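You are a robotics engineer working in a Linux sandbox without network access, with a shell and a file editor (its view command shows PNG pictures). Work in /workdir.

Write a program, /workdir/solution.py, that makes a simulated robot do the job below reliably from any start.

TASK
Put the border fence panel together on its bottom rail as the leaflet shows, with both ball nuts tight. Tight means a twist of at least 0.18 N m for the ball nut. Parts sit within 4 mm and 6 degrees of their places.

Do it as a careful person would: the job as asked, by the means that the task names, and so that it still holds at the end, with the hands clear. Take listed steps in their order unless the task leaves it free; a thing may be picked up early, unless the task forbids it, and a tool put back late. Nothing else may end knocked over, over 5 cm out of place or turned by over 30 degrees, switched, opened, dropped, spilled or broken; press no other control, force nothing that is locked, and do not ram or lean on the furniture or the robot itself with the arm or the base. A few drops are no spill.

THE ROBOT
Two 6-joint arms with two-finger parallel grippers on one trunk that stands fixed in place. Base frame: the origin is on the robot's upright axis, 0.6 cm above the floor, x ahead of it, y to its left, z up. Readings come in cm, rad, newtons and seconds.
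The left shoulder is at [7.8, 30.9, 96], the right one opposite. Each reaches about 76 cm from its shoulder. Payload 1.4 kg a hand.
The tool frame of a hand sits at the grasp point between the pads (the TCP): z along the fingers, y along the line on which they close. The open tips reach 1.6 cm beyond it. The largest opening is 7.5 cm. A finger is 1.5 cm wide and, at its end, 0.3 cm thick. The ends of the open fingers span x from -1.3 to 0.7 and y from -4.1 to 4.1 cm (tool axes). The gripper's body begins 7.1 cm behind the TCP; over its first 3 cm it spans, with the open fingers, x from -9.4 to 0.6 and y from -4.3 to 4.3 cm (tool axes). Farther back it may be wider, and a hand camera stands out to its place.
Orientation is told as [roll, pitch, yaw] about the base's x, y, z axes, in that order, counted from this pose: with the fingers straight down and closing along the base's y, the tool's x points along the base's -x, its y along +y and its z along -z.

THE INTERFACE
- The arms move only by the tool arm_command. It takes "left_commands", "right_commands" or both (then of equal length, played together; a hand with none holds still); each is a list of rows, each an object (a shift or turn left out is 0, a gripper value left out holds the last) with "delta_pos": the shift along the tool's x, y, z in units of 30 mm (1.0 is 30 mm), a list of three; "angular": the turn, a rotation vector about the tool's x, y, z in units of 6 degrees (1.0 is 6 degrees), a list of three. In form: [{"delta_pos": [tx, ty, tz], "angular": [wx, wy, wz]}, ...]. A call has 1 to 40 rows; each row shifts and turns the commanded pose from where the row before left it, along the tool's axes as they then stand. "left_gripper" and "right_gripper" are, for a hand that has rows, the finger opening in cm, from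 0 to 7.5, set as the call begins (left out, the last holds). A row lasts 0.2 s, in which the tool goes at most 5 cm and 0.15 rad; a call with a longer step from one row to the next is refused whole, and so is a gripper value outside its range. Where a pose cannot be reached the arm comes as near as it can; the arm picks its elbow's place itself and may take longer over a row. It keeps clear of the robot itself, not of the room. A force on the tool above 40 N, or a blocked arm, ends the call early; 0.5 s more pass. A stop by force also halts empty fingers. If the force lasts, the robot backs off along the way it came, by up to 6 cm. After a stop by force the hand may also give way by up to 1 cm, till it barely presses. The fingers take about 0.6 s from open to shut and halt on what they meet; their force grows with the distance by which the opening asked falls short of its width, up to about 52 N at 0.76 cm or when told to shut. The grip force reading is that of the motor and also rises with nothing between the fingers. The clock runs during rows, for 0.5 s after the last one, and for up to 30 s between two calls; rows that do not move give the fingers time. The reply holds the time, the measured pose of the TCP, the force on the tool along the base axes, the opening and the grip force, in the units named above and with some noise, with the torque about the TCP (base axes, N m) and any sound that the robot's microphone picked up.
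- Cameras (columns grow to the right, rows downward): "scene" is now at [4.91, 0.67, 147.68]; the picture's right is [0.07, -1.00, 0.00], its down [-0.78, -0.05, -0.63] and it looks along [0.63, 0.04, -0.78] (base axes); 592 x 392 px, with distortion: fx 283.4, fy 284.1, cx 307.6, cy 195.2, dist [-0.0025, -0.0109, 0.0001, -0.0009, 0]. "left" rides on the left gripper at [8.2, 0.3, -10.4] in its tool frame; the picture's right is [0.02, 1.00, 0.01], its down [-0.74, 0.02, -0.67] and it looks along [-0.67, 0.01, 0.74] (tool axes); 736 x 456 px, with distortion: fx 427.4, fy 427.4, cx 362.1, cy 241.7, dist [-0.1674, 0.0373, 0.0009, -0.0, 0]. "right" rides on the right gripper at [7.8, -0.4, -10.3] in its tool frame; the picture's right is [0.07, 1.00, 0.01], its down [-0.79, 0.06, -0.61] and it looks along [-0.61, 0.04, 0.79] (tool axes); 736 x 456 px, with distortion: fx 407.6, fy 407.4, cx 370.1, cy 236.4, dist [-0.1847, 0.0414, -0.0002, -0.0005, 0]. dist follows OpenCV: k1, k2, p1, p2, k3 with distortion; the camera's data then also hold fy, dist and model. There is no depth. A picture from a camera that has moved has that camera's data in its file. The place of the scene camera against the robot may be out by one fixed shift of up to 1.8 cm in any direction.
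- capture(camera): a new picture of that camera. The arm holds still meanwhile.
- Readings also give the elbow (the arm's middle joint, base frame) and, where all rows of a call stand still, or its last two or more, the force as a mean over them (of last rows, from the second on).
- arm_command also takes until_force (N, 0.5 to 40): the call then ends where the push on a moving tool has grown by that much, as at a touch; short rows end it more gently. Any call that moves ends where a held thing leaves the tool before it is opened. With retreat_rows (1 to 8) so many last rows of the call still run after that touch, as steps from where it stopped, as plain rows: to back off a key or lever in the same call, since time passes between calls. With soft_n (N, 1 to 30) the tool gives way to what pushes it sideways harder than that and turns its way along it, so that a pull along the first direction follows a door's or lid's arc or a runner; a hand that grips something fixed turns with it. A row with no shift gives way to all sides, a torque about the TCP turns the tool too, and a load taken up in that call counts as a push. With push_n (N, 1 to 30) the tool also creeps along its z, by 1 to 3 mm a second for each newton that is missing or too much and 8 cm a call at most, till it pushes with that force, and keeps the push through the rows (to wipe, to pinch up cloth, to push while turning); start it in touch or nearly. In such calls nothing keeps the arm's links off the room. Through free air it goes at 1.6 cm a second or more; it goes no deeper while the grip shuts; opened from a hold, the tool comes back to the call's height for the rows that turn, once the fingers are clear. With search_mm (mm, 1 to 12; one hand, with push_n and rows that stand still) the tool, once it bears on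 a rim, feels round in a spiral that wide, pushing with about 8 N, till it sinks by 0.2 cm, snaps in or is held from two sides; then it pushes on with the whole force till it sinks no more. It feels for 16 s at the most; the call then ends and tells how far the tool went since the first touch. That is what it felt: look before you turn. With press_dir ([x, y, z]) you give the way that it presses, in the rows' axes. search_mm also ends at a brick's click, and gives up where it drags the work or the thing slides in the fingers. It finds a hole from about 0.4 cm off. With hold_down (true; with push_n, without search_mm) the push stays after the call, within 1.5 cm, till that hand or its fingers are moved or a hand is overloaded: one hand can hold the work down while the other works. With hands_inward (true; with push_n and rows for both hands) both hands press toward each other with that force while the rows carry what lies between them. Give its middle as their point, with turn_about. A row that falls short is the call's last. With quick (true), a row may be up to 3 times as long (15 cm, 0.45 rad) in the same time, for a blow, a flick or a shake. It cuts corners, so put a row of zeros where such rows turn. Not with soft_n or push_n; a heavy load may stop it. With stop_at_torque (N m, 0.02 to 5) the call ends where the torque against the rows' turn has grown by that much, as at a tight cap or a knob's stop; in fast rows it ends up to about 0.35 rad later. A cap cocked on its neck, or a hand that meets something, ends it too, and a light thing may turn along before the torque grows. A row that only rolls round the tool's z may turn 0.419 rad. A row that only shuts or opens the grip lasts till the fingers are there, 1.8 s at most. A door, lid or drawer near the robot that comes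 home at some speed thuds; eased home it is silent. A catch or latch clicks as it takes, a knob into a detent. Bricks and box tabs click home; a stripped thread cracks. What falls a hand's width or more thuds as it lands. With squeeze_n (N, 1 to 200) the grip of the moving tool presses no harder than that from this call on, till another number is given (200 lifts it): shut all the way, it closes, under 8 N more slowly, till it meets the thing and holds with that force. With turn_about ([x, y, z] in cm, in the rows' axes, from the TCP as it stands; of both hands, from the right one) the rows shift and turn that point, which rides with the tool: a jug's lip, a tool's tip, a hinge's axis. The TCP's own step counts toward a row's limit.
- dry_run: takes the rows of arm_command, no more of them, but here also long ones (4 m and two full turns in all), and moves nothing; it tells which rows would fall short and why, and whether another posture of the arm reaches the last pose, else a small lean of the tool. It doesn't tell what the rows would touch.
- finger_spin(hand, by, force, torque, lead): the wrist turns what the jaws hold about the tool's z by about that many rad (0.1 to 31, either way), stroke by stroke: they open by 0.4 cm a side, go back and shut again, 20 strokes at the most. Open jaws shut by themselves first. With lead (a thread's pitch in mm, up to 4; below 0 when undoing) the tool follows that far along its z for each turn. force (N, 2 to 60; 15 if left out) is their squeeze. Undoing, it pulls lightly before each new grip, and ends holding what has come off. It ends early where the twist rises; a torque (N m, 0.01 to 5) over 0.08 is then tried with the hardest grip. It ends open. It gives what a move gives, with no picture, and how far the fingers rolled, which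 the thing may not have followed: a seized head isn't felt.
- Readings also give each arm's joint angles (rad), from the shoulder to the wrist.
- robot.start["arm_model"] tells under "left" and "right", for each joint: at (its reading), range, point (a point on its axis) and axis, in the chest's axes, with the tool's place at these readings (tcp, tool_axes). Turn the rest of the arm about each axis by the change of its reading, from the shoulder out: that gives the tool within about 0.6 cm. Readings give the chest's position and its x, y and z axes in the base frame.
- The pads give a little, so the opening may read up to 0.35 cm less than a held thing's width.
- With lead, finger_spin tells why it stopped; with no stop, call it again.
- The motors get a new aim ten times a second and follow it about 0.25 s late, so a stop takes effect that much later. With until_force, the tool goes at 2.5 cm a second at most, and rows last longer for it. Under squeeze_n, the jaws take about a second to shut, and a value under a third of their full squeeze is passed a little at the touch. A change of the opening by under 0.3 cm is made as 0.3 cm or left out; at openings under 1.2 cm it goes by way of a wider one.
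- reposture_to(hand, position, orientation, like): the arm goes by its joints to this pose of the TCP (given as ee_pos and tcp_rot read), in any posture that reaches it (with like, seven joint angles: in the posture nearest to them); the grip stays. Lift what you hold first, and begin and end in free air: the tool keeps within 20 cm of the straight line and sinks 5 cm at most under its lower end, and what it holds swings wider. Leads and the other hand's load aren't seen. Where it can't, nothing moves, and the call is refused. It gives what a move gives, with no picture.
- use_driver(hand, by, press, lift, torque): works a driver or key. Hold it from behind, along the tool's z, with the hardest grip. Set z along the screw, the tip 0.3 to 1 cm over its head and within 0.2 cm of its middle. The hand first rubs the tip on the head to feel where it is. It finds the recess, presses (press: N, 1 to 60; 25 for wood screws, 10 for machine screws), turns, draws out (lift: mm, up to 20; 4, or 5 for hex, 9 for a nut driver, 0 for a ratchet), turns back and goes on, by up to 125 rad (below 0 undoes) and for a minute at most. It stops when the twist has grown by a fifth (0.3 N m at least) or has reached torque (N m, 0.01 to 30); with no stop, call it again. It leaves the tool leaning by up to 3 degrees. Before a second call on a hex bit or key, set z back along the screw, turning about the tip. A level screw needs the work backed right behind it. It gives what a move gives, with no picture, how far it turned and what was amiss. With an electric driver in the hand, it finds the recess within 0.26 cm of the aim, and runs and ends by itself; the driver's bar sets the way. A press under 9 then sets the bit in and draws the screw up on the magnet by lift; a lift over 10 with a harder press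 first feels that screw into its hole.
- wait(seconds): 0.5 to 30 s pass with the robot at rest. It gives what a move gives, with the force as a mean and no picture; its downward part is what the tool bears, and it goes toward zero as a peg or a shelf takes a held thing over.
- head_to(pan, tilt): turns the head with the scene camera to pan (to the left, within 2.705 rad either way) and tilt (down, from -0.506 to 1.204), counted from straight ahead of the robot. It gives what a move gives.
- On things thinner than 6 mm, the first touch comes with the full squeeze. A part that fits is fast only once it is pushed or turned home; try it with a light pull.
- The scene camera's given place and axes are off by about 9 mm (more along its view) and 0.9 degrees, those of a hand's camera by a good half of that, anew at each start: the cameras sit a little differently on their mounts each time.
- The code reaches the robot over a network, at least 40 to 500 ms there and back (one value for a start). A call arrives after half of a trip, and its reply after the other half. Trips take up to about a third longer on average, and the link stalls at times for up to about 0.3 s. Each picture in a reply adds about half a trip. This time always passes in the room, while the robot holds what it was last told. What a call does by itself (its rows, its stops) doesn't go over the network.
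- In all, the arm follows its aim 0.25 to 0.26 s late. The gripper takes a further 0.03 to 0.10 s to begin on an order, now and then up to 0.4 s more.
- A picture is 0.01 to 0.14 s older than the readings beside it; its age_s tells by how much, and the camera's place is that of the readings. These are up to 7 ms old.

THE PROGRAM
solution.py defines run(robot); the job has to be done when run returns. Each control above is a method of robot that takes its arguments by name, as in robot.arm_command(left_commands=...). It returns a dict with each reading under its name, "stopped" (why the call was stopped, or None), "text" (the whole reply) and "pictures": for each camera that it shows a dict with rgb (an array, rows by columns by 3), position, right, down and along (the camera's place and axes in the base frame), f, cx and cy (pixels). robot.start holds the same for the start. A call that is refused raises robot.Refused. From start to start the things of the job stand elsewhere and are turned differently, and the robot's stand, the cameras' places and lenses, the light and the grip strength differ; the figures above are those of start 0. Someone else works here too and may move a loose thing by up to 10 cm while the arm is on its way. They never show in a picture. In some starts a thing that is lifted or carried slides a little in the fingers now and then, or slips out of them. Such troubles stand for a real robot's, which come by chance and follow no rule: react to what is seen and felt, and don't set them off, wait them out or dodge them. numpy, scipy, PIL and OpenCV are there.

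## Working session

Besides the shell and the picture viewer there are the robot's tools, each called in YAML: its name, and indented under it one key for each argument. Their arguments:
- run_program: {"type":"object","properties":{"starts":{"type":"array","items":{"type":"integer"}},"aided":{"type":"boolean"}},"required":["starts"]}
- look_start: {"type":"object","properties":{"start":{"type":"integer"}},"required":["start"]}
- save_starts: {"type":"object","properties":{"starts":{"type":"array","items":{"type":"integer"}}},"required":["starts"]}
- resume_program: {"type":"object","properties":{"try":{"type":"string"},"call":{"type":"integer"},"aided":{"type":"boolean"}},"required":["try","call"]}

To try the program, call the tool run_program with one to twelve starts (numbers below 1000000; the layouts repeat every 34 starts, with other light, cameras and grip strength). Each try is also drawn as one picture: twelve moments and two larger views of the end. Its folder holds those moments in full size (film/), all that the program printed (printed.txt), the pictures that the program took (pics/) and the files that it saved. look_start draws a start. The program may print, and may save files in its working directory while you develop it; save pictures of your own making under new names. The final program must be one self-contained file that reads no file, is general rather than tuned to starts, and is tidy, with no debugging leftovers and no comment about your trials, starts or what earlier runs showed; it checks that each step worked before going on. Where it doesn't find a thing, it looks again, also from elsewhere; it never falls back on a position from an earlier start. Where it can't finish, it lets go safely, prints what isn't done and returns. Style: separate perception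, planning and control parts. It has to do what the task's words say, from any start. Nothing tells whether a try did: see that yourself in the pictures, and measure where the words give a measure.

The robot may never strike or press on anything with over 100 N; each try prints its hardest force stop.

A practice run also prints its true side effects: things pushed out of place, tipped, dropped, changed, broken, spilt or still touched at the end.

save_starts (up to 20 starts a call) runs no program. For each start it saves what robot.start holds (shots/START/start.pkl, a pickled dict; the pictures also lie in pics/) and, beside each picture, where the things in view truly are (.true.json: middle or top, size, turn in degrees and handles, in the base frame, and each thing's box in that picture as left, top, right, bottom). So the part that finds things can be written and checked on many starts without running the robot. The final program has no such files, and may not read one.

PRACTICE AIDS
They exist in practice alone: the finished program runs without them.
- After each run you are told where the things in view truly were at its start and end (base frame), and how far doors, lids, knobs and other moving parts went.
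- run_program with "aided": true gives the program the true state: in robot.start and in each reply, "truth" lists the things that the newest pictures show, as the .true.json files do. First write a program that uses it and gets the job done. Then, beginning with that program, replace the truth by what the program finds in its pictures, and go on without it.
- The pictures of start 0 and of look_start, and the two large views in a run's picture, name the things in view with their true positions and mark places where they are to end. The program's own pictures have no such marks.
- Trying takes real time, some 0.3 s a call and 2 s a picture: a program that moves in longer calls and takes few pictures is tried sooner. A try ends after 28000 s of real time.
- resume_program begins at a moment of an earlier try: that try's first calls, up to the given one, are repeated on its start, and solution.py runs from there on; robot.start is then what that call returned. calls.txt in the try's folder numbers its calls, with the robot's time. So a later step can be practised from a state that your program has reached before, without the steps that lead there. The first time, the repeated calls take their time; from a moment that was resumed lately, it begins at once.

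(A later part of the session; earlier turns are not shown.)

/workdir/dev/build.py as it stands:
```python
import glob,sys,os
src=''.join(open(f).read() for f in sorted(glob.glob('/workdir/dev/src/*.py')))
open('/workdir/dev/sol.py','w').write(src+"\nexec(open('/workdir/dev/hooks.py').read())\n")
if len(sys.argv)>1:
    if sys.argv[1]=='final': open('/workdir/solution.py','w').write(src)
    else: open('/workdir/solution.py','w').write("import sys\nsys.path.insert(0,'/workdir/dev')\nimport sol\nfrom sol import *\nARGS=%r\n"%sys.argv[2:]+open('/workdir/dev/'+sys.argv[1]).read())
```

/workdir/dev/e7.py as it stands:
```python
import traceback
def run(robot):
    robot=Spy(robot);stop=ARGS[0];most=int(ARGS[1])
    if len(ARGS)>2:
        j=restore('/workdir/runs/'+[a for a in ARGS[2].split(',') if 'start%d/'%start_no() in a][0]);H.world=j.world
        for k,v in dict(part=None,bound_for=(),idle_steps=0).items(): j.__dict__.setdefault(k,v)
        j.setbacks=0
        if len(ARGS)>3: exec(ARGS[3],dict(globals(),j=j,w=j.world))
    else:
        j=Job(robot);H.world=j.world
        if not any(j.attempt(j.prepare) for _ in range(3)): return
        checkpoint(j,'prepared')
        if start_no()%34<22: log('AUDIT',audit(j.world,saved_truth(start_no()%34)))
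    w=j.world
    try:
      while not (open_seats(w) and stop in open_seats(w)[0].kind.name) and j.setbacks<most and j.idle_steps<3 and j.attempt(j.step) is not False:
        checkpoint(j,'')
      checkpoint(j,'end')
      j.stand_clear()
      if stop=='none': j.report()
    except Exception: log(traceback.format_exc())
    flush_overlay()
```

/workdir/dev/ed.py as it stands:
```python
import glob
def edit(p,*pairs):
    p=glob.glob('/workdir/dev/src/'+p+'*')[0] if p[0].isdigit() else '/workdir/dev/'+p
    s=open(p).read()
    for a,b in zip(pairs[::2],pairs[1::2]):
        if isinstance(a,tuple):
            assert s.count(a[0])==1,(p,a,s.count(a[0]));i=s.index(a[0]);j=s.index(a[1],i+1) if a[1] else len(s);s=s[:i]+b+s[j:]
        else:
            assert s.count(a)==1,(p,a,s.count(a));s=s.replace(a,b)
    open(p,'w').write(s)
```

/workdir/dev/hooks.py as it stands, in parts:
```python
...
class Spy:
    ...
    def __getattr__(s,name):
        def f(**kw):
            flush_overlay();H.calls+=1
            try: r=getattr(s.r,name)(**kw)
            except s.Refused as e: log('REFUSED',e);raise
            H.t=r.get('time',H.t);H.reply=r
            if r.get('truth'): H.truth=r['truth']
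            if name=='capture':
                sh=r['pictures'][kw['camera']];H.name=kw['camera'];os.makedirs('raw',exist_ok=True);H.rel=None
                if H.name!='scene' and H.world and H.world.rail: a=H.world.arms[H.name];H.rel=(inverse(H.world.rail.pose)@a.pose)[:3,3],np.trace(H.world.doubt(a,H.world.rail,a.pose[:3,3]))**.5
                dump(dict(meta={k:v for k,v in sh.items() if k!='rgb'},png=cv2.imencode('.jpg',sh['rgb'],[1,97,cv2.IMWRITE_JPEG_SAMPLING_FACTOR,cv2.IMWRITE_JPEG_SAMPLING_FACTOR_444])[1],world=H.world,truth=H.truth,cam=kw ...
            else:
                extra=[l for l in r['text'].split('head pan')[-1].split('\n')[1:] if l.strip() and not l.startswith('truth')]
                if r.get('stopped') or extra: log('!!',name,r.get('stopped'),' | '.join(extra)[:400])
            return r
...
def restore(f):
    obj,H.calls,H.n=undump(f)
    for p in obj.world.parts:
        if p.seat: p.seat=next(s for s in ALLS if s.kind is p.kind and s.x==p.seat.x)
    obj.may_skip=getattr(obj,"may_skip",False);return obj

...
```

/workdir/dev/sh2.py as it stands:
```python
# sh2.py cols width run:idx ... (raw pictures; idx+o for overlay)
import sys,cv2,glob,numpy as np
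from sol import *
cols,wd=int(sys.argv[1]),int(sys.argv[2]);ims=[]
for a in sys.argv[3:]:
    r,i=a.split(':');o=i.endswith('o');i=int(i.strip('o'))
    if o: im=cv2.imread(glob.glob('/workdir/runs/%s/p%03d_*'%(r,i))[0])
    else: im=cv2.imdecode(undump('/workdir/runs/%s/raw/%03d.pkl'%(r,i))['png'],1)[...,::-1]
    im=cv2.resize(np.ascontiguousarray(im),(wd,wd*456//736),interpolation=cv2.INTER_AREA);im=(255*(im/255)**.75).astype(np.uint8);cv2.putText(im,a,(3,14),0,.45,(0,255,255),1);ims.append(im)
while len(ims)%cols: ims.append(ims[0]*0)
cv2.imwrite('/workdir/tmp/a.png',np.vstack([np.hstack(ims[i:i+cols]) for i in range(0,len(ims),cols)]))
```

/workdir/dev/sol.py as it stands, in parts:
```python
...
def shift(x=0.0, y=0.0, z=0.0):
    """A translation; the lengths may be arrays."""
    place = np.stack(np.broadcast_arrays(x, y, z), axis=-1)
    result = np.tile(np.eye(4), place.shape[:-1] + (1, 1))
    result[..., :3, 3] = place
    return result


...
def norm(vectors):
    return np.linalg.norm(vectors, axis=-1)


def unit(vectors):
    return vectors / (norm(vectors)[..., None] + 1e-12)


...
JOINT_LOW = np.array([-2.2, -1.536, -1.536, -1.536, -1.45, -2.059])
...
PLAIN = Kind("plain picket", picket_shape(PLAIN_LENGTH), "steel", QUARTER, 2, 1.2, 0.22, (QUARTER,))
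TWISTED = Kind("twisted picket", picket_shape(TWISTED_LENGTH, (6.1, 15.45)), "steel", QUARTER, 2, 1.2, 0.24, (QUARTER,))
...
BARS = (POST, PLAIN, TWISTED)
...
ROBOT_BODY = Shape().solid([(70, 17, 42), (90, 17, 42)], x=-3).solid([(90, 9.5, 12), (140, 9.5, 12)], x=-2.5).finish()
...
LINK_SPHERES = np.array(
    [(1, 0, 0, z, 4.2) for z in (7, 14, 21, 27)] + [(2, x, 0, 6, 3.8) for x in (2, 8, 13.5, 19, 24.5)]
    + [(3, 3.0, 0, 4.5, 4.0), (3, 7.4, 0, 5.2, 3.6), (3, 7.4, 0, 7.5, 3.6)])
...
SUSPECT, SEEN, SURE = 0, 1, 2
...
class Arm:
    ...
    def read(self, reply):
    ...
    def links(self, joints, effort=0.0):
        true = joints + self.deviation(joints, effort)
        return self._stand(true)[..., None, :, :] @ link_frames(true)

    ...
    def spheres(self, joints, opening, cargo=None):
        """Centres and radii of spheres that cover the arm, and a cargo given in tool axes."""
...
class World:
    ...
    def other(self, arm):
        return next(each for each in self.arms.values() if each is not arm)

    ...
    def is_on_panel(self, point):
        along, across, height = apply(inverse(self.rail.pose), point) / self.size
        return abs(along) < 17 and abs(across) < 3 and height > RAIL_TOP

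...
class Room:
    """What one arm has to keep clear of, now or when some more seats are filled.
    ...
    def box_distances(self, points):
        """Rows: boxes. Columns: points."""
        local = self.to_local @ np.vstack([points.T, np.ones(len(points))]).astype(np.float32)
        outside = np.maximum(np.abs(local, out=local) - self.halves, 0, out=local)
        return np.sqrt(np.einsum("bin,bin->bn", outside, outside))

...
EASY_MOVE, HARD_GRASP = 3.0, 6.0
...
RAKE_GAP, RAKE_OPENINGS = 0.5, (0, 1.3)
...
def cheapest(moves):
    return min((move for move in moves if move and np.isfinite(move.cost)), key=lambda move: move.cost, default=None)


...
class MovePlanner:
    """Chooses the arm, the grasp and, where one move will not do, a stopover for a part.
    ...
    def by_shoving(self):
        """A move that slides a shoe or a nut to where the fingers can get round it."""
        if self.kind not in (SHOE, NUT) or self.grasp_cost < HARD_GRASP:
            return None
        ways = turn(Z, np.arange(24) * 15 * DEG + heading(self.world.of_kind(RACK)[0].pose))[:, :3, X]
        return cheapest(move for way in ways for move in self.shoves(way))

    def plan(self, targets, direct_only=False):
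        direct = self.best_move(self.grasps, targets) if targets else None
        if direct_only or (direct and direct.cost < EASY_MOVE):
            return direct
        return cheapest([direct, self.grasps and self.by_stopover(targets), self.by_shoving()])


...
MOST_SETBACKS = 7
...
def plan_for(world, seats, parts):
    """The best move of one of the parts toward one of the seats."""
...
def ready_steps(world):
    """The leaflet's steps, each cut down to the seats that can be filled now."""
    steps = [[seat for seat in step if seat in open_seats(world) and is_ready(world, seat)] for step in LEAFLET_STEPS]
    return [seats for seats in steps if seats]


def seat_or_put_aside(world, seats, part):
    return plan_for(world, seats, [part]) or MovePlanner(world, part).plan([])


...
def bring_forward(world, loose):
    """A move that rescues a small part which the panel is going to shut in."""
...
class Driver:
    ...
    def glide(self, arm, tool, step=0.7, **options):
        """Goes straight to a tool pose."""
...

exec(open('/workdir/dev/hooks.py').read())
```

```bash
cd /workdir/dev; grep '!!' ../runs/040_start47/log.txt | cut -c1-420; ./J 040_start47 134 161; grep -h '!!' ../runs/0[23]*/log.txt | grep -v "heard" | cut -c1-200 | sed 's/^\[[0-9 ]*\]//' | cut -c1-130 | sort | uniq -c | sort -rn | head
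```

```text
134 l 3.84 0.726 -0.075 1.016 0.578 -0.355 1.422 | 0 0 0 0 0 0 | F 2 2 -1
135 r 4.03 -0.907 -0.456 0.163 1.094 0.011 -0.007 | 2 -1 -21 16 -4 0 | F 3 1 -4
136 l 3.84 0.690 -0.103 1.071 0.552 -0.312 1.503 | 0 0 0 0 0 0 | F 1 2 0
138 l 3.84 0.689 -0.103 1.071 0.552 -0.312 1.503 | 0 0 0 0 0 0 | F 1 3 -0
139 l 3.84 0.689 -0.103 1.071 0.552 -0.312 1.503 | 0 0 0 0 0 0 | F 1 2 -0
141 l 1.24 0.529 0.197 0.862 0.693 0.047 -0.813 | 0 -1 -3 18 -9 -11 | F 2 3 -1
142 l 1.24 0.529 0.197 0.862 0.693 0.047 -0.813 | -3 -10 7 8 6 -8 | F 2 2 -1
144 l 1.24 0.527 0.192 0.864 0.696 0.029 -0.824 | -1 -4 4 3 -1 -5 | F 2 2 -2
145 l 1.24 0.536 0.349 0.928 0.476 0.036 -0.810 | 5 13 4 -1 6 5 | F -0 -0 2
146 l 1.24 0.665 0.398 0.845 0.534 0.059 -0.689 | 7 9 -4 -19 19 9 | F -2 -3 1
147 l 1.27 0.648 0.391 0.853 0.524 0.063 -0.707 | 0 -15 14 -28 10 -4 | F 2 4 -2
148 l 1.24 0.638 0.257 0.784 0.710 0.062 -0.716 | -1 -14 -6 12 8 -4 | F -1 1 -3
149 l 1.24 0.638 0.257 0.784 0.710 0.062 -0.716 | -2 -14 -7 11 8 -5 | F -0 1 -2
152 l 1.24 0.695 -0.056 1.077 0.482 -0.018 -0.773 | 4 -8 6 -4 -4 -8 | F 2 3 -0
153 l 1.24 0.695 -0.056 1.077 0.482 -0.018 -0.773 | 3 -8 7 -5 -5 -7 | F 2 2 -1
155 l 1.24 0.697 -0.012 1.102 0.410 -0.018 -0.771 | 0 0 0 0 0 0 | F 0 -0 3
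156 l 1.24 0.697 -0.012 1.102 0.410 -0.018 -0.771 | 0 0 0 0 0 0 | F 0 -0 2
157 l 1.24 0.697 -0.012 1.102 0.410 -0.018 -0.771 | 0 0 0 0 0 0 | F 1 -0 2
158 l 1.24 0.697 -0.012 1.102 0.410 -0.018 -0.771 | 0 0 0 0 0 0 | F 0 -1 2
159 l 1.24 0.697 -0.012 1.102 0.410 -0.018 -0.771 | 0 0 0 0 0 0 | F -0 -0 2
160 l 1.24 0.697 -0.012 1.102 0.410 -0.018 -0.771 | 0 0 0 0 0 0 | F 1 -0 2
161 l 1.24 0.701 -0.043 1.081 0.475 -0.017 -0.777 | -1 -23 -16 19 8 -2 | F 0 -1 -2
      2  !! arm_command stopped in row 21 (left hand): the held thing left the tool; the commanded pose is now the measured one stopped in
      1  !! arm_command stopped in row 6 (left hand): the held thing left the tool; the commanded pose is now the measured one stopped in 
      1  !! arm_command stopped in row 5 (left hand): the held thing left the tool; the commanded pose is now the measured one stopped in 
      1  !! arm_command stopped in row 20 (left hand): the held thing left the tool; the commanded pose is now the measured one stopped in
      1  !! arm_command stopped in row 13 (left hand): the held thing left the tool; the commanded pose is now the measured one stopped in
```

```bash
cd /workdir/dev; grep -n "^ *13[4-6]\b\|^ *155\b" ../runs/040_start47/calls.txt | sed 's/"delta_pos[^}]*}//g' | cut -c1-100; ls ../runs/040_start47; grep -c "" ../runs/040_start47/calls.txt; sed -n '134p' ../runs/040_start47/calls.txt | rev | cut -c1-600 | rev; awk '{z=0; for(i=12;i<=17;i++) z+=($i==0); if(z==6) print FILENAME,$1,$3,$6,$7,$8,$9,$10,$11}' ../runs/03[5-9]*/joints.txt | sed 's/..\/runs\///; s/.joints.txt//' | head -20; grep -rh "out of reach" ../runs/*/printed.txt ../runs/*/log.txt 2>/dev/null| cut -c1-400 | sort | uniq | head -5
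```

```text
134:134 320.7 s arm_command
135:135 326.3 s arm_command
136:136 327.5 s arm_command
155:155 367.2 s arm_command
calls.txt
ck_136.pkl
ck_139.pkl
ck_150.pkl
ck_161.pkl
film
film.png
joints.txt
log.txt
p037_133s.jpg
p038_137s.jpg
p039_140s.jpg
p040_143l.jpg
p041_150l.jpg
p042_151s.jpg
p043_154l.jpg
pics
printed.txt
raw
solution.py
162
035_start12 784 right 0.4871 -0.1450 0.6772 0.2131 -0.9232 1.0507
036_start10 634 right 0.5822 0.1992 0.3121 0.2929 -0.6445 0.8172
036_start10 752 right 0.4579 0.7153 -0.6551 1.3812 -0.3651 1.2008
036_start10 758 right 0.3947 0.5562 -0.3560 0.9933 0.2100 -0.5598
036_start13 179 left -0.7129 0.6382 -0.0021 0.6281 -0.2181 0.7851
037_start10 5 right 0.1550 0.2829 -0.3744 1.5186 -0.2134 1.0021
037_start10 6 right 0.1594 0.2802 -0.3615 1.5237 -0.2674 1.0699
037_start10 7 right 0.1594 0.2803 -0.3614 1.5247 -0.2698 1.1030
037_start10 8 right 0.1606 0.2864 -0.3691 1.5254 -0.2652 1.0978
037_start10 9 right 0.1612 0.2865 -0.3691 1.5294 -0.2721 1.1309
037_start10 10 right 0.1607 0.2840 -0.3669 1.5289 -0.2742 1.1361
037_start10 11 right 0.1610 0.2832 -0.3623 1.5293 -0.2792 1.1902
037_start10 12 right 0.1560 0.2794 -0.3580 1.5234 -0.2755 1.1344
037_start10 13 right 0.1574 0.2810 -0.3597 1.5309 -0.2761 1.1572
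037_start10 14 right 0.1591 0.2753 -0.3513 1.5219 -0.2670 1.1407
037_start10 17 right 0.1590 0.2930 -0.3818 1.5271 -0.2180 0.9651
037_start10 18 right 0.1588 0.2834 -0.3666 1.5239 -0.2673 1.1031
037_start10 19 right 0.1598 0.2832 -0.3664 1.5273 -0.2735 1.1342
037_start10 20 right 0.1586 0.2857 -0.3650 1.5289 -0.2743 1.1359
037_start10 21 right 0.1578 0.2857 -0.3629 1.5291 -0.2759 1.1870
head pan, tilt: [0.072, 0.892] ['stopped', 'text', 'time', 'left_ee_pos', 'left_tcp_rot', 'left_ft_force', 'left_moment', 'left_finger_gap', 'left_grasp_force', 'left_joint angles', 'left_elbow', 'left hand out of reach, approached as far as the arm can', 'right_ee_pos', 'right_tcp_rot', 'right_ft_force', 'right_moment', 'right_finger_gap', 'right_grasp_force', 'right_joint angles', 'right_elbow',
left hand out of reach, approached as far as the arm can: row 4 (row 4: joint 4 at its end (1 is at the shoulder); short by 1.5 cm and 0.0 rad)bash: rev: command not found
bash: rev: command not found
```

```bash
cd /workdir/dev; python3 - <<'E'
s=open('hooks.py').read()
s=s.replace("                if r.get('stopped') or extra:","                extra+=[l for l in r['text'].split('\\n') if 'out of reach' in l]\n                if r.get('stopped') or extra:")
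open('hooks.py','w').write(s)
E
python3 build.py; cat > h10.py <<'E'
from sol import *
j=restore('/workdir/runs/040_start47/ck_150.pkl');w=j.world;a=w.arms['left']
for q,o in (([0.726,-0.075,1.016,0.578,-0.355,1.422],3.84),([0.690,-0.103,1.071,0.552,-0.312,1.503],3.84),([0.697,-0.012,1.102,0.410,-0.018,-0.771],1.24),([.665,.398,.845,.534,.059,-.689],1.24),([0.536,0.349,0.928,0.476,0.036,-0.810],1.24)):
    q=np.array(q);c,r=a.spheres(q,o);room=Room(w,a);d=room.box_distances(c)[1]-r;T=a.links(q)[6]
    k=d[2:].argsort()[:3]+2
    print('tcp',T[:3,3],'x',T[:3,0],[(round(float(d[i]),1),int(i),c[i].round(1).tolist()) for i in k])
print(len(LINK_SPHERES),JOINT_LOW if 'JOINT_LOW' in dir() else '')
E
python3 h10.py; grep -n "JOINT_R\|JOINT_L\|def joint_room" -A3 src/10_model.py src/30_belief.py | head -40; python3 sh2.py 2 736 040_start47:42 040_start47:43
```

```text
tcp [21.82 40.72 81.19] x [-0.76  0.56 -0.33] [(3.5, 73, [19.1, 39.8, 88.4]), (4.2, 63, [19.2, 39.6, 86.0]), (4.8, 83, [17.3, 46.4, 91.2])]
tcp [21.03 40.27 80.52] x [-0.69  0.66 -0.29] [(2.7, 73, [18.3, 39.4, 87.7]), (3.3, 63, [18.3, 39.2, 85.3]), (4.0, 51, [18.7, 39.1, 83.5])]
tcp [21.21 37.2  79.05] x [-0.06 -1.    0.01] [(2.7, 75, [18.3, 38.3, 86.1]), (2.8, 72, [18.4, 40.7, 86.1]), (3.1, 69, [18.6, 43.1, 86.1])]
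tcp [21.15 38.46 76.33] x [-0.16 -0.97  0.16] [(4.7, 75, [20.3, 40.7, 83.7]), (5.1, 87, [21.0, 31.1, 88.9]), (5.1, 72, [20.7, 43.0, 83.3])]
tcp [21.58 35.51 76.05] x [-0.17 -0.98  0.13] [(5.0, 75, [20.6, 37.5, 83.5]), (5.2, 87, [21.1, 27.9, 88.4]), (5.4, 72, [21.0, 39.8, 83.2])]
12 [-2.2  -1.54 -1.54 -1.54 -1.45 -2.06]
src/10_model.py:116:JOINT_LOW = np.array([-2.2, -1.536, -1.536, -1.536, -1.45, -2.059])
src/10_model.py-117-JOINT_HIGH = np.array([2.2, 2.059, 1.483, 1.536, 1.45, 2.059])
src/10_model.py-118-FINGERS_DOWN = np.diag([-1.0, 1.0, -1.0, 1.0])
src/10_model.py-119-LINK_MASSES = np.array([0, 1.5, 1.0, 0.45, 0.4, 0.7])
--
src/30_belief.py:231:    def joint_room(self, joints):
src/30_belief.py-232-        """Distance to the stretched elbow or to the nearest limit, which holds for the read and the true angles."""
src/30_belief.py-233-        offsets = self.errors[0]
src/30_belief.py:234:        room = np.minimum(joints + offsets.clip(max=0) - JOINT_LOW, JOINT_HIGH - joints - offsets.clip(min=0))
src/30_belief.py-235-        return np.nan_to_num(np.minimum(room.min(axis=-1), (joints[..., 2] + 1.2) / 3), nan=-1.0)
src/30_belief.py-236-
src/30_belief.py-237-    def upset(self, far):
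```

View /workdir/tmp/a.png

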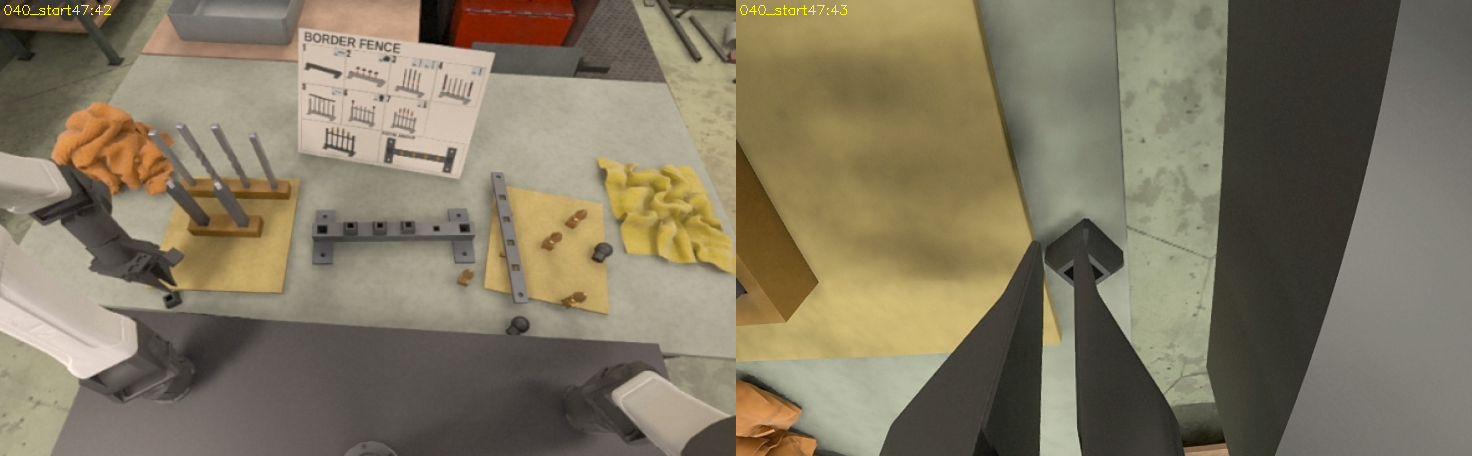

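```bash
cd /workdir/dev; python3 - <<'E'
from ed import edit
edit('50','''        boxes += [(np.eye(4), low, high, 1.5) for low, high in ROBOT_BODY.boxes]
''','''        boxes += [(np.eye(4), low, high, 1.5) for low, high in ROBOT_BODY.boxes] + [(np.eye(4), *KEPT_CLEAR, 0.4)]
''')
edit('10','''
# Link number, then x, y, z and radius''','''
# The robot does not let a hand into this box round the plate.
KEPT_CLEAR = ROBOT_BODY.boxes[0] + [(-2.7, -2.7, 0), (2.7, 2.7, -1)]

# Link number, then x, y, z and radius''')
edit('70','''        driver.glide(arm, shift(*RAKE_GAP * unit(run)) @ end, 0.35, free=False)''','''        driver.glide(arm, shift(*2 * RAKE_GAP * unit(run)) @ end, 0.35, free=False)''')
edit('52','''for back in (0, 1.5)]''','''for back in (-2 * RAKE_GAP, 0.5)]''')
E
python3 build.py; (OMP_NUM_THREADS=1 timeout 570 python3 h5.py 0 0 1 2 3 4 5 6 7 8 9 10 > /tmp/o1 2>&1 & OMP_NUM_THREADS=1 timeout 570 python3 h5.py 0 11 12 13 14 15 16 17 18 19 20 21 > /tmp/o2 2>&1; wait); cat /tmp/o1 /tmp/o2 | cut -c1-420
```

```text
0 [ 50 -12] 12s shoe l 3.1 [46 30]->[38 -1]
1 [42  3] 27s post l 1.0 [37 39]->[29 66] | shoe l 6.4 [41 39]->seat | finial r 4.3 [53  0]->seat
2 [ 48 -15] 13s shoe r 3.7 [ 72 -11]->seat
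3 [48  3] 18s post l 1.1 [41 41]->[33 34] | rail r 3.0 [ 49 -19]->[35 -2] | NONE bud finial[]
4 [40  8] 9s 
5 [39 -3] 9s 
6 [46  0] 16s shoe l 4.0 [54 34]->[34 11]
7 [46 -5] 12s 
8 [46 10] 13s 
9 [41  3] 16s shoe l 3.4 [39 28]->seat
10 [47  2] 15s 
11 [53  0] 56s SKIP picket shoe[array([78., 32.])] | DRAG shoe l 15.3 [77 32]->[69 45] | shoe l 3.3 [69 45]->[ 44 -17]
12 [ 46 -10] 11s finial r 1.1 [ 47 -29]->[ 32 -44]
13 [39 -2] 25s shoe l 2.6 [46 20]->[29 54] | DRAG shoe l 5.0 [21 38]->[21 47]
14 [54  6] 19s shoe l 5.2 [46 46]->[42 17] | rail r 4.5 [ 50 -17]->[40  9]
15 [45  3] 13s finial r 2.7 [ 51 -14]->[ 50 -36]
16 [37 -2] 14s 
17 [40 29] 29s post l 1.0 [30 61]->[18 80] | shoe l 8.8 [35 59]->seat
18 [ 46 -10] 12s 
19 [48 18] 51s shoe l 3.9 [47 55]->seat | finial r 4.1 [ 74 -21]->[34 13]
20 [48 10] 16s DRAG shoe l 5.4 [26 36]->[29 24]
21 [ 43 -14] 25s post l 1.0 [47 20]->[57 47] | shoe l 5.0 [52 21]->seat | post l 1.5 [57 47]->[40 27]
```

```bash
cd /workdir/dev; python3 - <<'E'
from ed import edit
edit('53',('def clear_the_way(','def bring_forward('),
'''def clear_the_way(world, wanted, loose, cost):
    """A move that puts aside something which keeps the hands from a wanted part, or makes its move cost so much."""
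    for part in wanted if cost > HARD_GRASP else []:
        hindered = min(MovePlanner(world, part).grasp_cost, cost)
        near = [other for other in loose if other.kind not in (part.kind, PLAIN, TWISTED)
                and norm((other.centre - part.centre)[:2]) < 18 and hindered > HARD_GRASP - 1]
        for blockers in [*itertools.combinations(near, 1), *itertools.combinations(near, 2)][:8]:
            planner = MovePlanner(world, part, blockers)
            if planner.grasp_cost < hindered - 2.5 or (np.isinf(hindered) and planner.by_shoving()):
                move = cheapest(MovePlanner(world, blocker).plan([]) for blocker in blockers)
                if move:
                    return move
    return None


''',('def next_move(',None),
'''def move_for_step(world, seats, loose):
    wanted = [part for part in loose if any(part.kind is seat.kind for seat in seats)]
    move = plan_for(world, seats, wanted)
    return clear_the_way(world, wanted, loose, move.cost if move else np.inf) or move


def next_move(world, may_skip):
    """The next move for an empty hand, or None. A later step of the leaflet is taken up only if skipping is allowed."""
    loose = [part for part in world.parts if part.is_loose and part.certainty == SURE and part.setbacks < MOST_SETBACKS]
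    steps = ready_steps(world)
    move = cheapest(seat_or_put_aside(world, steps[0], part) for part in loose if world.is_on_panel(part.centre))
    for seats in steps[:None if may_skip else 1]:
        move = move or (seats[0].kind in BARS and bring_forward(world, loose)) or move_for_step(world, seats, loose)
    return move
''')
E
python3 build.py; OMP_NUM_THREADS=1 timeout 570 python3 h5.py 0 17 20 1 | cut -c1-300; cat S; python3 build.py e7.py none 10
```

```text
17 [40 29] 25s post l 1.0 [30 61]->[14 77] | shoe l 5.7 [35 59]->seat
20 [48 10] 15s shoe l 5.7 [26 36]->seat
1 [42  3] 25s post l 1.0 [37 39]->[19 58] | shoe l 4.7 [41 39]->seat | finial r 4.3 [53  0]->seat
#!/usr/bin/env python3
# S run : one short line per start
import sys,glob,re
for d in sorted(glob.glob('/workdir/runs/'+sys.argv[1]+'*')):
    out=[];dep=0;bad=0;last=''
    for l in open(d+'/log.txt'):
        m=re.match(r'\[(\d+) (\d+)\] +(\S+) ?(.*)',l)
        if not m:
            if 'Error' in l: out.append('\n  '+l.strip()[:150])
            continue
        c,t,k,r=m.groups()
        if k=='AUDIT': out.append('[%s] %s\n '%(c,r[:200]))
        elif k=='depth': dep+=1
        elif k=='settle': bad+=float(r.split()[1])>3
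        elif k=='MOVE' and 'open 0.0' in r: out.append('DRAG@'+c)
        elif k=='SETBACK': out.append('<%s %s>'%(c,r[:60].replace('the ','')))
        elif k=='!!': out.append('<%s !!%s>'%(c,r[12:70]))
        elif k=='CHECKPOINT': last='t=%s %s'%(t,r.split()[-1])
        elif k=='PUT':
            n=r.split();n=n[0][:2] if 'picket'==n[1] else n[1][:2];y=re.search(r'yaw (\S+) tilt (\S+)',r)
            out.append(n+('_' if ' None ' in r else '')+(str(dep) if dep>dict(pl=2,tw=2,to=3).get(n,1) else '')+'!'*bad+('(y%s t%s)'%y.groups() if y and ' None ' not in r and n!='nu' and (abs(float(y[1]))>3 or float(y[2])>2) else ''));dep=bad=0
    print(d.split('/')[-1],' '.join(out),last)
```

run_program:
  starts: [47,21,17,11,20,19,34,14]
  aided: true

```text
start 47: the program ran to its end; ended at 1732 s after 862 calls; force stops 1, the hardest at 47 N; side effects: none; picture: runs/042_start47/film.png
truly, at the start (base frame, cm): bottom rail middle [39.5, -2.0, 75.5], turned -86.0 degrees; picket shoe middle [27.3, 22.5, 75.5], turned 35.0 degrees; plain picket middle [48.3, 42.9, 84.8], turned 7.0 degrees; bud finial middle [25.8, -36.6, 77.6], turned 119.0 degrees; picket shoe middle [46.9, 20.1, 75.5], turned 177.0 degrees; twisted picket middle [48.5, 36.8, 85.9], turned 177.0 degrees; bud finial middle [29.6, -16.5, 76.8], turned -19.0 degrees; picket shoe middle [21.6, 38.6, 74.5], turned 128.0 degrees; twisted picket middle [48.7, 30.7, 85.9], turned -173.0 degrees; bud finial middle [38.8, -34.5, 77.6], turned -23.0 degrees; picket shoe middle [22.9, 47.8, 75.0], turned 146.0 degrees; plain picket middle [48.9, 24.6, 84.8], turned 92.0 degrees; bud finial middle [44.8, -40.6, 77.6], turned 54.0 degrees; end post middle [38.4, 37.6, 84.0], turned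 94.0 degrees; end post middle [38.7, 29.2, 84.0], turned 92.0 degrees; punched top rail middle [41.1, -26.0, 76.1], turned -177.0 degrees
truly, at the end (base frame, cm): bottom rail middle [39.5, -2.0, 75.5], turned -86.0 degrees; picket shoe middle [38.8, 6.9, 78.3], turned 94.0 degrees; plain picket middle [38.8, 6.9, 85.1], turned 4.0 degrees; bud finial middle [39.7, -4.9, 99.0], turned -175.0 degrees; picket shoe middle [39.7, -4.9, 78.3], turned 95.0 degrees; twisted picket middle [39.7, -4.9, 86.2], turned -175.0 degrees; bud finial middle [39.3, 1.0, 99.0], turned -85.0 degrees; picket shoe middle [40.2, -10.8, 78.3], turned 5.0 degrees; twisted picket middle [39.3, 1.0, 86.2], turned -175.0 degrees; bud finial middle [38.8, 6.9, 96.9], turned 4.0 degrees; picket shoe middle [39.2, 1.0, 78.3], turned -174.0 degrees; plain picket middle [40.2, -10.8, 85.1], turned 94.0 degrees; bud finial middle [40.2, -10.8, 96.9], turned 95.0 degrees; end post middle [38.4, 12.7, 84.4], turned 3.0 degrees; end post middle [40.6, -16.5, 84.4], turned 94.0 degrees; punched top rail middle [39.5, -1.9, 92.1], turned -85.0 degrees
Setback: the fingers do not get round the picket shoe.
Setback: the picket shoe is not in the fingers.
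Setback: the left arm was stopped on its way.
Setback: the fingers do not get round the picket shoe.
Setback: the bud finial does not sit in the fingers as it should.
The panel is together and both ball nuts are tight.

start 21: the program ran to its end; ended at 1651 s after 962 calls; force stops 0; side effects: none; picture: runs/042_start21/film.png
truly, at the start (base frame, cm): bottom rail middle [43.7, -14.3, 76.1], turned -101.0 degrees; picket shoe middle [41.6, 22.5, 76.0], turned -67.0 degrees; plain picket middle [57.1, 24.0, 85.0], turned 82.0 degrees; bud finial middle [53.5, -23.2, 77.3], turned -63.0 degrees; picket shoe middle [43.3, 6.0, 76.0], turned 73.0 degrees; twisted picket middle [56.3, 18.2, 86.0], turned 76.0 degrees; bud finial middle [61.0, -51.6, 77.3], turned -99.0 degrees; picket shoe middle [26.8, 3.0, 75.2], turned -117.0 degrees; twisted picket middle [55.4, 12.5, 86.0], turned -92.0 degrees; bud finial middle [29.4, -45.8, 78.2], turned 96.0 degrees; picket shoe middle [52.3, 21.2, 76.0], turned -150.0 degrees; plain picket middle [54.6, 6.7, 85.0], turned 166.0 degrees; bud finial middle [44.2, -44.6, 78.2], turned 80.0 degrees; end post middle [47.0, 20.7, 84.2], turned 173.0 degrees; end post middle [45.9, 12.8, 84.2], turned 82.0 degrees; punched top rail middle [34.3, -37.7, 76.7], turned 168.0 degrees
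truly, at the end (base frame, cm): bottom rail middle [43.7, -14.3, 76.1], turned -101.0 degrees; picket shoe middle [44.3, -11.6, 78.8], turned -100.0 degrees; plain picket middle [45.3, -6.1, 85.3], turned 79.0 degrees; bud finial middle [43.1, -17.0, 98.4], turned -11.0 degrees; picket shoe middle [43.2, -17.1, 78.8], turned 79.0 degrees; twisted picket middle [44.3, -11.6, 86.3], turned 79.0 degrees; bud finial middle [44.2, -11.6, 98.4], turned -101.0 degrees; picket shoe middle [45.3, -6.0, 78.8], turned 170.0 degrees; twisted picket middle [43.2, -17.1, 86.3], turned -101.0 degrees; bud finial middle [45.3, -6.1, 96.4], turned 79.0 degrees; picket shoe middle [42.1, -22.6, 78.8], turned -11.0 degrees; plain picket middle [42.1, -22.6, 85.3], turned 79.0 degrees; bud finial middle [42.1, -22.5, 96.4], turned 79.0 degrees; end post middle [41.1, -28.1, 84.5], turned 77.0 degrees; end post middle [46.4, -0.6, 84.5], turned 78.0 degrees; punched top rail middle [43.8, -14.3, 91.9], turned -101.0 degrees
Setback: the picket shoe is not in the fingers.
Setback: the plain picket does not go in.
The panel is together and both ball nuts are tight.

start 17: the program ran to its end; ended at 1778 s after 927 calls; force stops 0; side effects: none; picture: runs/042_start17/film.png
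truly, at the start (base frame, cm): bottom rail middle [40.8, 29.5, 75.7], turned -75.0 degrees; picket shoe middle [26.9, 76.1, 74.8], turned 8.0 degrees; plain picket middle [37.9, 67.5, 84.1], turned -164.0 degrees; bud finial middle [22.7, 26.9, 76.9], turned 7.0 degrees; picket shoe middle [27.3, 66.2, 75.7], turned 114.0 degrees; twisted picket middle [39.1, 62.1, 85.1], turned 13.0 degrees; bud finial middle [50.9, 11.8, 76.9], turned -71.0 degrees; picket shoe middle [35.8, 59.7, 75.7], turned -57.0 degrees; twisted picket middle [40.2, 56.7, 85.1], turned -72.0 degrees; bud finial middle [40.8, -8.7, 77.7], turned -11.0 degrees; picket shoe middle [32.2, 67.3, 75.7], turned -11.0 degrees; plain picket middle [41.4, 51.3, 84.1], turned -74.0 degrees; bud finial middle [55.4, -14.0, 77.7], turned 156.0 degrees; end post middle [30.0, 61.3, 83.4], turned 102.0 degrees; end post middle [31.6, 53.8, 83.4], turned 102.0 degrees; punched top rail middle [42.4, -2.3, 76.1], turned 164.0 degrees
truly, at the end (base frame, cm): bottom rail middle [40.8, 29.5, 75.7], turned -75.0 degrees; picket shoe middle [38.8, 37.2, 78.3], turned 14.0 degrees; plain picket middle [42.8, 21.8, 84.4], turned -165.0 degrees; bud finial middle [40.1, 32.1, 96.9], turned 105.0 degrees; picket shoe middle [40.2, 32.0, 78.3], turned 15.0 degrees; twisted picket middle [41.5, 26.9, 85.4], turned 15.0 degrees; bud finial middle [42.8, 21.8, 95.0], turned -75.0 degrees; picket shoe middle [42.9, 21.7, 78.3], turned -75.0 degrees; twisted picket middle [40.2, 32.1, 85.4], turned -75.0 degrees; bud finial middle [38.9, 37.2, 95.0], turned 15.0 degrees; picket shoe middle [41.5, 26.9, 78.3], turned -75.0 degrees; plain picket middle [38.8, 37.2, 84.4], turned -75.0 degrees; bud finial middle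 [41.5, 27.0, 96.9], turned -165.0 degrees; end post middle [44.2, 16.7, 83.7], turned 14.0 degrees; end post middle [37.5, 42.3, 83.7], turned 13.0 degrees; punched top rail middle [40.8, 29.5, 90.7], turned 105.0 degrees
Setback: the picket shoe is not in the fingers.
Setback: the picket shoe is not to be seen where it was.
Setback: the punched top rail is not in the fingers.
Setback: the punched top rail is not in the fingers.
Setback: the punched top rail is not in the fingers.
Setback: the left arm cannot reach that far.
The panel is together and both ball nuts are tight.

start 11: the program ran to its end; ended at 882 s after 404 calls; force stops 0; side effects: none; picture: runs/042_start11/film.png
truly, at the start (base frame, cm): bottom rail middle [53.3, -0.5, 74.8], turned -88.0 degrees; picket shoe middle [52.3, 20.7, 74.8], turned -146.0 degrees; plain picket middle [54.1, 36.8, 83.1], turned 115.0 degrees; bud finial middle [54.5, -49.3, 76.8], turned 9.0 degrees; picket shoe middle [39.4, 25.4, 74.8], turned 52.0 degrees; twisted picket middle [56.9, 32.8, 84.0], turned -174.0 degrees; bud finial middle [31.3, -32.9, 75.9], turned 24.0 degrees; picket shoe middle [46.8, 39.9, 74.8], turned 39.0 degrees; twisted picket middle [54.7, 27.2, 84.0], turned 110.0 degrees; bud finial middle [47.9, -38.1, 76.8], turned 55.0 degrees; picket shoe middle [77.7, 32.4, 73.9], turned -47.0 degrees; plain picket middle [57.4, 21.9, 83.1], turned -93.0 degrees; bud finial middle [56.7, -20.9, 75.9], turned 119.0 degrees; end post middle [48.0, 33.4, 82.4], turned 93.0 degrees; end post middle [48.3, 25.9, 82.4], turned -178.0 degrees; punched top rail middle [50.6, -28.2, 75.5], turned 177.0 degrees
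truly, at the end (base frame, cm): bottom rail middle [53.3, -0.5, 74.8], turned -88.0 degrees; picket shoe middle [53.4, -3.2, 77.3], turned -178.0 degrees; plain picket middle [53.1, 7.3, 83.4], turned -179.0 degrees; bud finial middle [54.5, -49.3, 76.8], turned 9.0 degrees; picket shoe middle [53.1, 7.3, 77.3], turned 92.0 degrees; twisted picket middle [53.3, 2.1, 84.3], turned -178.0 degrees; bud finial middle [31.3, -32.9, 75.9], turned 24.0 degrees; picket shoe middle [53.3, 2.1, 77.3], turned 92.0 degrees; twisted picket middle [53.4, -3.1, 84.3], turned 91.0 degrees; bud finial middle [47.9, -38.1, 76.8], turned 55.0 degrees; picket shoe middle [77.1, 32.5, 73.9], turned -48.0 degrees; plain picket middle [57.4, 21.9, 83.1], turned -93.0 degrees; bud finial middle [56.7, -20.9, 75.9], turned 119.0 degrees; end post middle [53.0, 12.6, 82.7], turned 92.0 degrees; end post middle [53.7, -13.7, 82.7], turned -178.0 degrees; punched top rail middle [50.6, -28.2, 75.5], turned 177.0 degrees
Setback: the picket shoe did not come along.
Not done: the picket shoe at +8 cm is not in place; the plain picket at +8 cm is not in place; the punched top rail at +0 cm is not in place; the ball nut at -14 cm is not in place; the ball nut at +14 cm is not in place; the bud finial at -8 cm is not in place; the bud finial at +8 cm is not in place; the bud finial at -3 cm is not in place; the bud finial at +3 cm is not in place.

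start 20: the program ran to its end; ended at 1935 s after 978 calls; force stops 0; side effects: none; picture: runs/042_start20/film.png
truly, at the start (base frame, cm): bottom rail middle [48.9, 10.1, 76.2], turned -82.0 degrees; picket shoe middle [26.1, 36.2, 75.2], turned -64.0 degrees; plain picket middle [49.7, 53.4, 85.5], turned -172.0 degrees; bud finial middle [50.8, -41.8, 77.4], turned 7.0 degrees; picket shoe middle [36.3, 22.4, 75.2], turned -84.0 degrees; twisted picket middle [48.9, 46.2, 86.5], turned 119.0 degrees; bud finial middle [60.3, -37.1, 77.4], turned 108.0 degrees; picket shoe middle [58.5, 24.0, 75.2], turned 114.0 degrees; twisted picket middle [52.6, 41.6, 86.5], turned 110.0 degrees; bud finial middle [53.5, -23.3, 78.3], turned -127.0 degrees; picket shoe middle [35.8, 45.6, 76.1], turned -58.0 degrees; plain picket middle [51.7, 34.8, 85.5], turned 108.0 degrees; bud finial middle [49.8, -33.6, 78.3], turned 163.0 degrees; end post middle [41.2, 46.2, 84.7], turned 104.0 degrees; end post middle [43.2, 38.1, 84.7], turned 104.0 degrees; punched top rail middle [52.3, -13.1, 76.7], turned 5.0 degrees
truly, at the end (base frame, cm): bottom rail middle [48.9, 10.1, 76.2], turned -82.0 degrees; picket shoe middle [50.1, 1.4, 79.0], turned 8.0 degrees; plain picket middle [50.2, 1.4, 85.8], turned -172.0 degrees; bud finial middle [49.3, 7.2, 99.6], turned 8.0 degrees; picket shoe middle [47.6, 18.8, 79.0], turned -82.0 degrees; twisted picket middle [48.4, 13.0, 86.8], turned 99.0 degrees; bud finial middle [47.6, 18.8, 97.5], turned 98.0 degrees; picket shoe middle [48.4, 13.0, 79.0], turned 98.0 degrees; twisted picket middle [49.3, 7.2, 86.8], turned 99.0 degrees; bud finial middle [48.5, 13.1, 99.6], turned -81.0 degrees; picket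 shoe middle [49.3, 7.2, 79.0], turned -82.0 degrees; plain picket middle [47.6, 18.8, 85.8], turned 99.0 degrees; bud finial middle [50.2, 1.3, 97.5], turned -172.0 degrees; end post middle [51.0, -4.4, 85.0], turned 97.0 degrees; end post middle [46.7, 24.6, 85.0], turned 97.0 degrees; punched top rail middle [48.8, 10.1, 92.7], turned -81.0 degrees
Setback: the ball nut is not where it was put.
The panel is together and both ball nuts are tight.

start 19: the program ran to its end; ended at 1676 s after 948 calls; force stops 0; side effects: none; picture: runs/042_start19/film.png
truly, at the start (base frame, cm): bottom rail middle [48.5, 18.1, 75.3], turned -74.0 degrees; picket shoe middle [20.7, 53.2, 75.2], turned 18.0 degrees; plain picket middle [41.2, 60.8, 84.6], turned 109.0 degrees; bud finial middle [74.6, -21.6, 76.6], turned -77.0 degrees; picket shoe middle [47.6, 55.3, 75.2], turned -110.0 degrees; twisted picket middle [43.2, 55.0, 85.7], turned 14.0 degrees; bud finial middle [57.5, -24.5, 77.5], turned 40.0 degrees; picket shoe middle [50.5, 69.3, 74.3], turned 102.0 degrees; twisted picket middle [45.2, 49.2, 85.7], turned -66.0 degrees; bud finial middle [46.8, -13.5, 77.5], turned 87.0 degrees; picket shoe middle [21.6, 44.1, 75.2], turned 104.0 degrees; plain picket middle [47.2, 43.4, 84.6], turned 109.0 degrees; bud finial middle [32.5, -18.9, 76.6], turned -73.0 degrees; end post middle [33.3, 52.8, 83.9], turned -74.0 degrees; end post middle [36.1, 44.8, 83.9], turned 109.0 degrees; punched top rail middle [47.4, -7.4, 75.7], turned -178.0 degrees
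truly, at the end (base frame, cm): bottom rail middle [48.5, 18.1, 75.3], turned -74.0 degrees; picket shoe middle [46.0, 26.6, 78.1], turned 16.0 degrees; plain picket middle [50.9, 9.6, 85.0], turned 106.0 degrees; bud finial middle [49.3, 15.2, 98.8], turned -74.0 degrees; picket shoe middle [49.3, 15.2, 78.1], turned 106.0 degrees; twisted picket middle [49.3, 15.3, 86.0], turned 16.0 degrees; bud finial middle [47.7, 20.9, 98.8], turned 106.0 degrees; picket shoe middle [50.9, 9.6, 78.1], turned 17.0 degrees; twisted picket middle [47.7, 20.9, 86.0], turned -74.0 degrees; bud finial middle [50.9, 9.5, 96.7], turned 106.0 degrees; picket shoe middle [47.7, 20.9, 78.1], turned -74.0 degrees; plain picket middle [46.1, 26.6, 85.0], turned 106.0 degrees; bud finial middle [46.0, 26.6, 96.7], turned 16.0 degrees; end post middle [52.5, 3.9, 84.2], turned -76.0 degrees; end post middle [44.4, 32.3, 84.2], turned 104.0 degrees; punched top rail middle [48.6, 18.1, 92.0], turned 106.0 degrees
Setback: the fingers do not get round the picket shoe.
The panel is together and both ball nuts are tight.

start 34: the program ran to its end; ended at 1802 s after 1106 calls; force stops 0; side effects: none; picture: runs/042_start34/film.png
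truly, at the start (base frame, cm): bottom rail middle [50.9, -12.8, 75.2], turned -84.0 degrees; picket shoe middle [30.6, 14.3, 74.2], turned 107.0 degrees; plain picket middle [50.2, 31.3, 83.9], turned 109.0 degrees; bud finial middle [70.7, -47.1, 77.2], turned 152.0 degrees; picket shoe middle [34.0, 2.3, 74.2], turned 1.0 degrees; twisted picket middle [54.0, 27.0, 84.9], turned 108.0 degrees; bud finial middle [45.7, -62.2, 76.4], turned -165.0 degrees; picket shoe middle [37.2, -5.4, 74.2], turned 144.0 degrees; twisted picket middle [55.7, 21.5, 84.9], turned -78.0 degrees; bud finial middle [57.5, -42.0, 77.2], turned -157.0 degrees; picket shoe middle [46.5, 30.4, 75.1], turned -1.0 degrees; plain picket middle [57.5, 16.1, 83.9], turned 107.0 degrees; bud finial middle [40.1, -19.7, 76.4], turned 176.0 degrees; end post middle [44.7, 25.1, 83.2], turned -161.0 degrees; end post middle [47.1, 17.6, 83.2], turned -72.0 degrees; punched top rail middle [59.0, -36.2, 75.5], turned -143.0 degrees
truly, at the end (base frame, cm): bottom rail middle [50.9, -12.8, 75.2], turned -84.0 degrees; picket shoe middle [51.2, -15.6, 77.8], turned 7.0 degrees; plain picket middle [50.0, -4.6, 84.2], turned 96.0 degrees; bud finial middle [51.2, -15.6, 97.2], turned -173.0 degrees; picket shoe middle [50.6, -10.1, 77.8], turned -83.0 degrees; twisted picket middle [51.2, -15.6, 85.2], turned 96.0 degrees; bud finial middle [50.6, -10.0, 97.2], turned -84.0 degrees; picket shoe middle [50.0, -4.6, 77.8], turned 96.0 degrees; twisted picket middle [50.6, -10.1, 85.2], turned -84.0 degrees; bud finial middle [51.8, -21.1, 95.2], turned -174.0 degrees; picket shoe middle [51.8, -21.1, 77.8], turned -84.0 degrees; plain picket middle [51.8, -21.1, 84.2], turned 96.0 degrees;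 bud finial middle [50.0, -4.6, 95.2], turned -174.0 degrees; end post middle [52.4, -26.6, 83.5], turned -175.0 degrees; end post middle [49.4, 0.9, 83.5], turned -85.0 degrees; punched top rail middle [50.9, -12.8, 90.8], turned -83.0 degrees
Setback: the fingers do not get round the picket shoe.
Setback: the fingers do not get round the picket shoe.
Setback: the plain picket does not sit right.
The panel is together and both ball nuts are tight.

start 14: the program ran to its end; ended at 4439 s after 1607 calls; force stops 0; side effects: none; picture: runs/042_start14/film.png
truly, at the start (base frame, cm): bottom rail middle [54.5, 6.4, 76.2], turned -80.0 degrees; picket shoe middle [46.0, 46.5, 76.1], turned 45.0 degrees; plain picket middle [51.5, 46.9, 84.7], turned 89.0 degrees; bud finial middle [46.9, -30.0, 78.3], turned -50.0 degrees; picket shoe middle [30.3, 29.4, 76.1], turned -120.0 degrees; twisted picket middle [51.4, 41.4, 85.7], turned 176.0 degrees; bud finial middle [71.9, -32.0, 77.3], turned 24.0 degrees; picket shoe middle [39.8, 9.2, 75.3], turned -71.0 degrees; twisted picket middle [51.2, 35.8, 85.7], turned 177.0 degrees; bud finial middle [48.9, -25.2, 78.3], turned 147.0 degrees; picket shoe middle [24.5, 38.3, 75.3], turned 33.0 degrees; plain picket middle [51.1, 30.2, 84.7], turned 89.0 degrees; bud finial middle [39.3, -4.5, 77.3], turned 122.0 degrees; end post middle [42.3, 42.6, 84.0], turned -2.0 degrees; end post middle [42.1, 34.9, 84.0], turned 89.0 degrees; punched top rail middle [50.8, -17.0, 77.0], turned -170.0 degrees
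truly, at the end (base frame, cm): 
Setback: the picket shoe is not where it was put.
Setback: the picket shoe is not where it was put.
Setback: the picket shoe does not come over its hole.
Setback: the plain picket is not where it was put.
Setback: the end post does not sit right.
Setback: the end post does not sit right.
Setback: the end post is not to be seen where it was.
Setback: the end post does not go in.
Setback: the end post does not go in.
Setback: the end post does not go in.
Not done: the picket shoe at +3 cm is not in place; the picket shoe at +8 cm is not in place; the plain picket at +8 cm is not in place; the twisted picket at +3 cm is not in place; the end post at +14 cm is not in place; the punched top rail at +0 cm is not in place; the ball nut at -14 cm is not in place; the ball nut at +14 cm is not in place; the bud finial at -8 cm is not in place; the bud finial at +8 cm is not in place; the bud finial at -3 cm is not in place; the bud finial at +3 cm is not in place.
```

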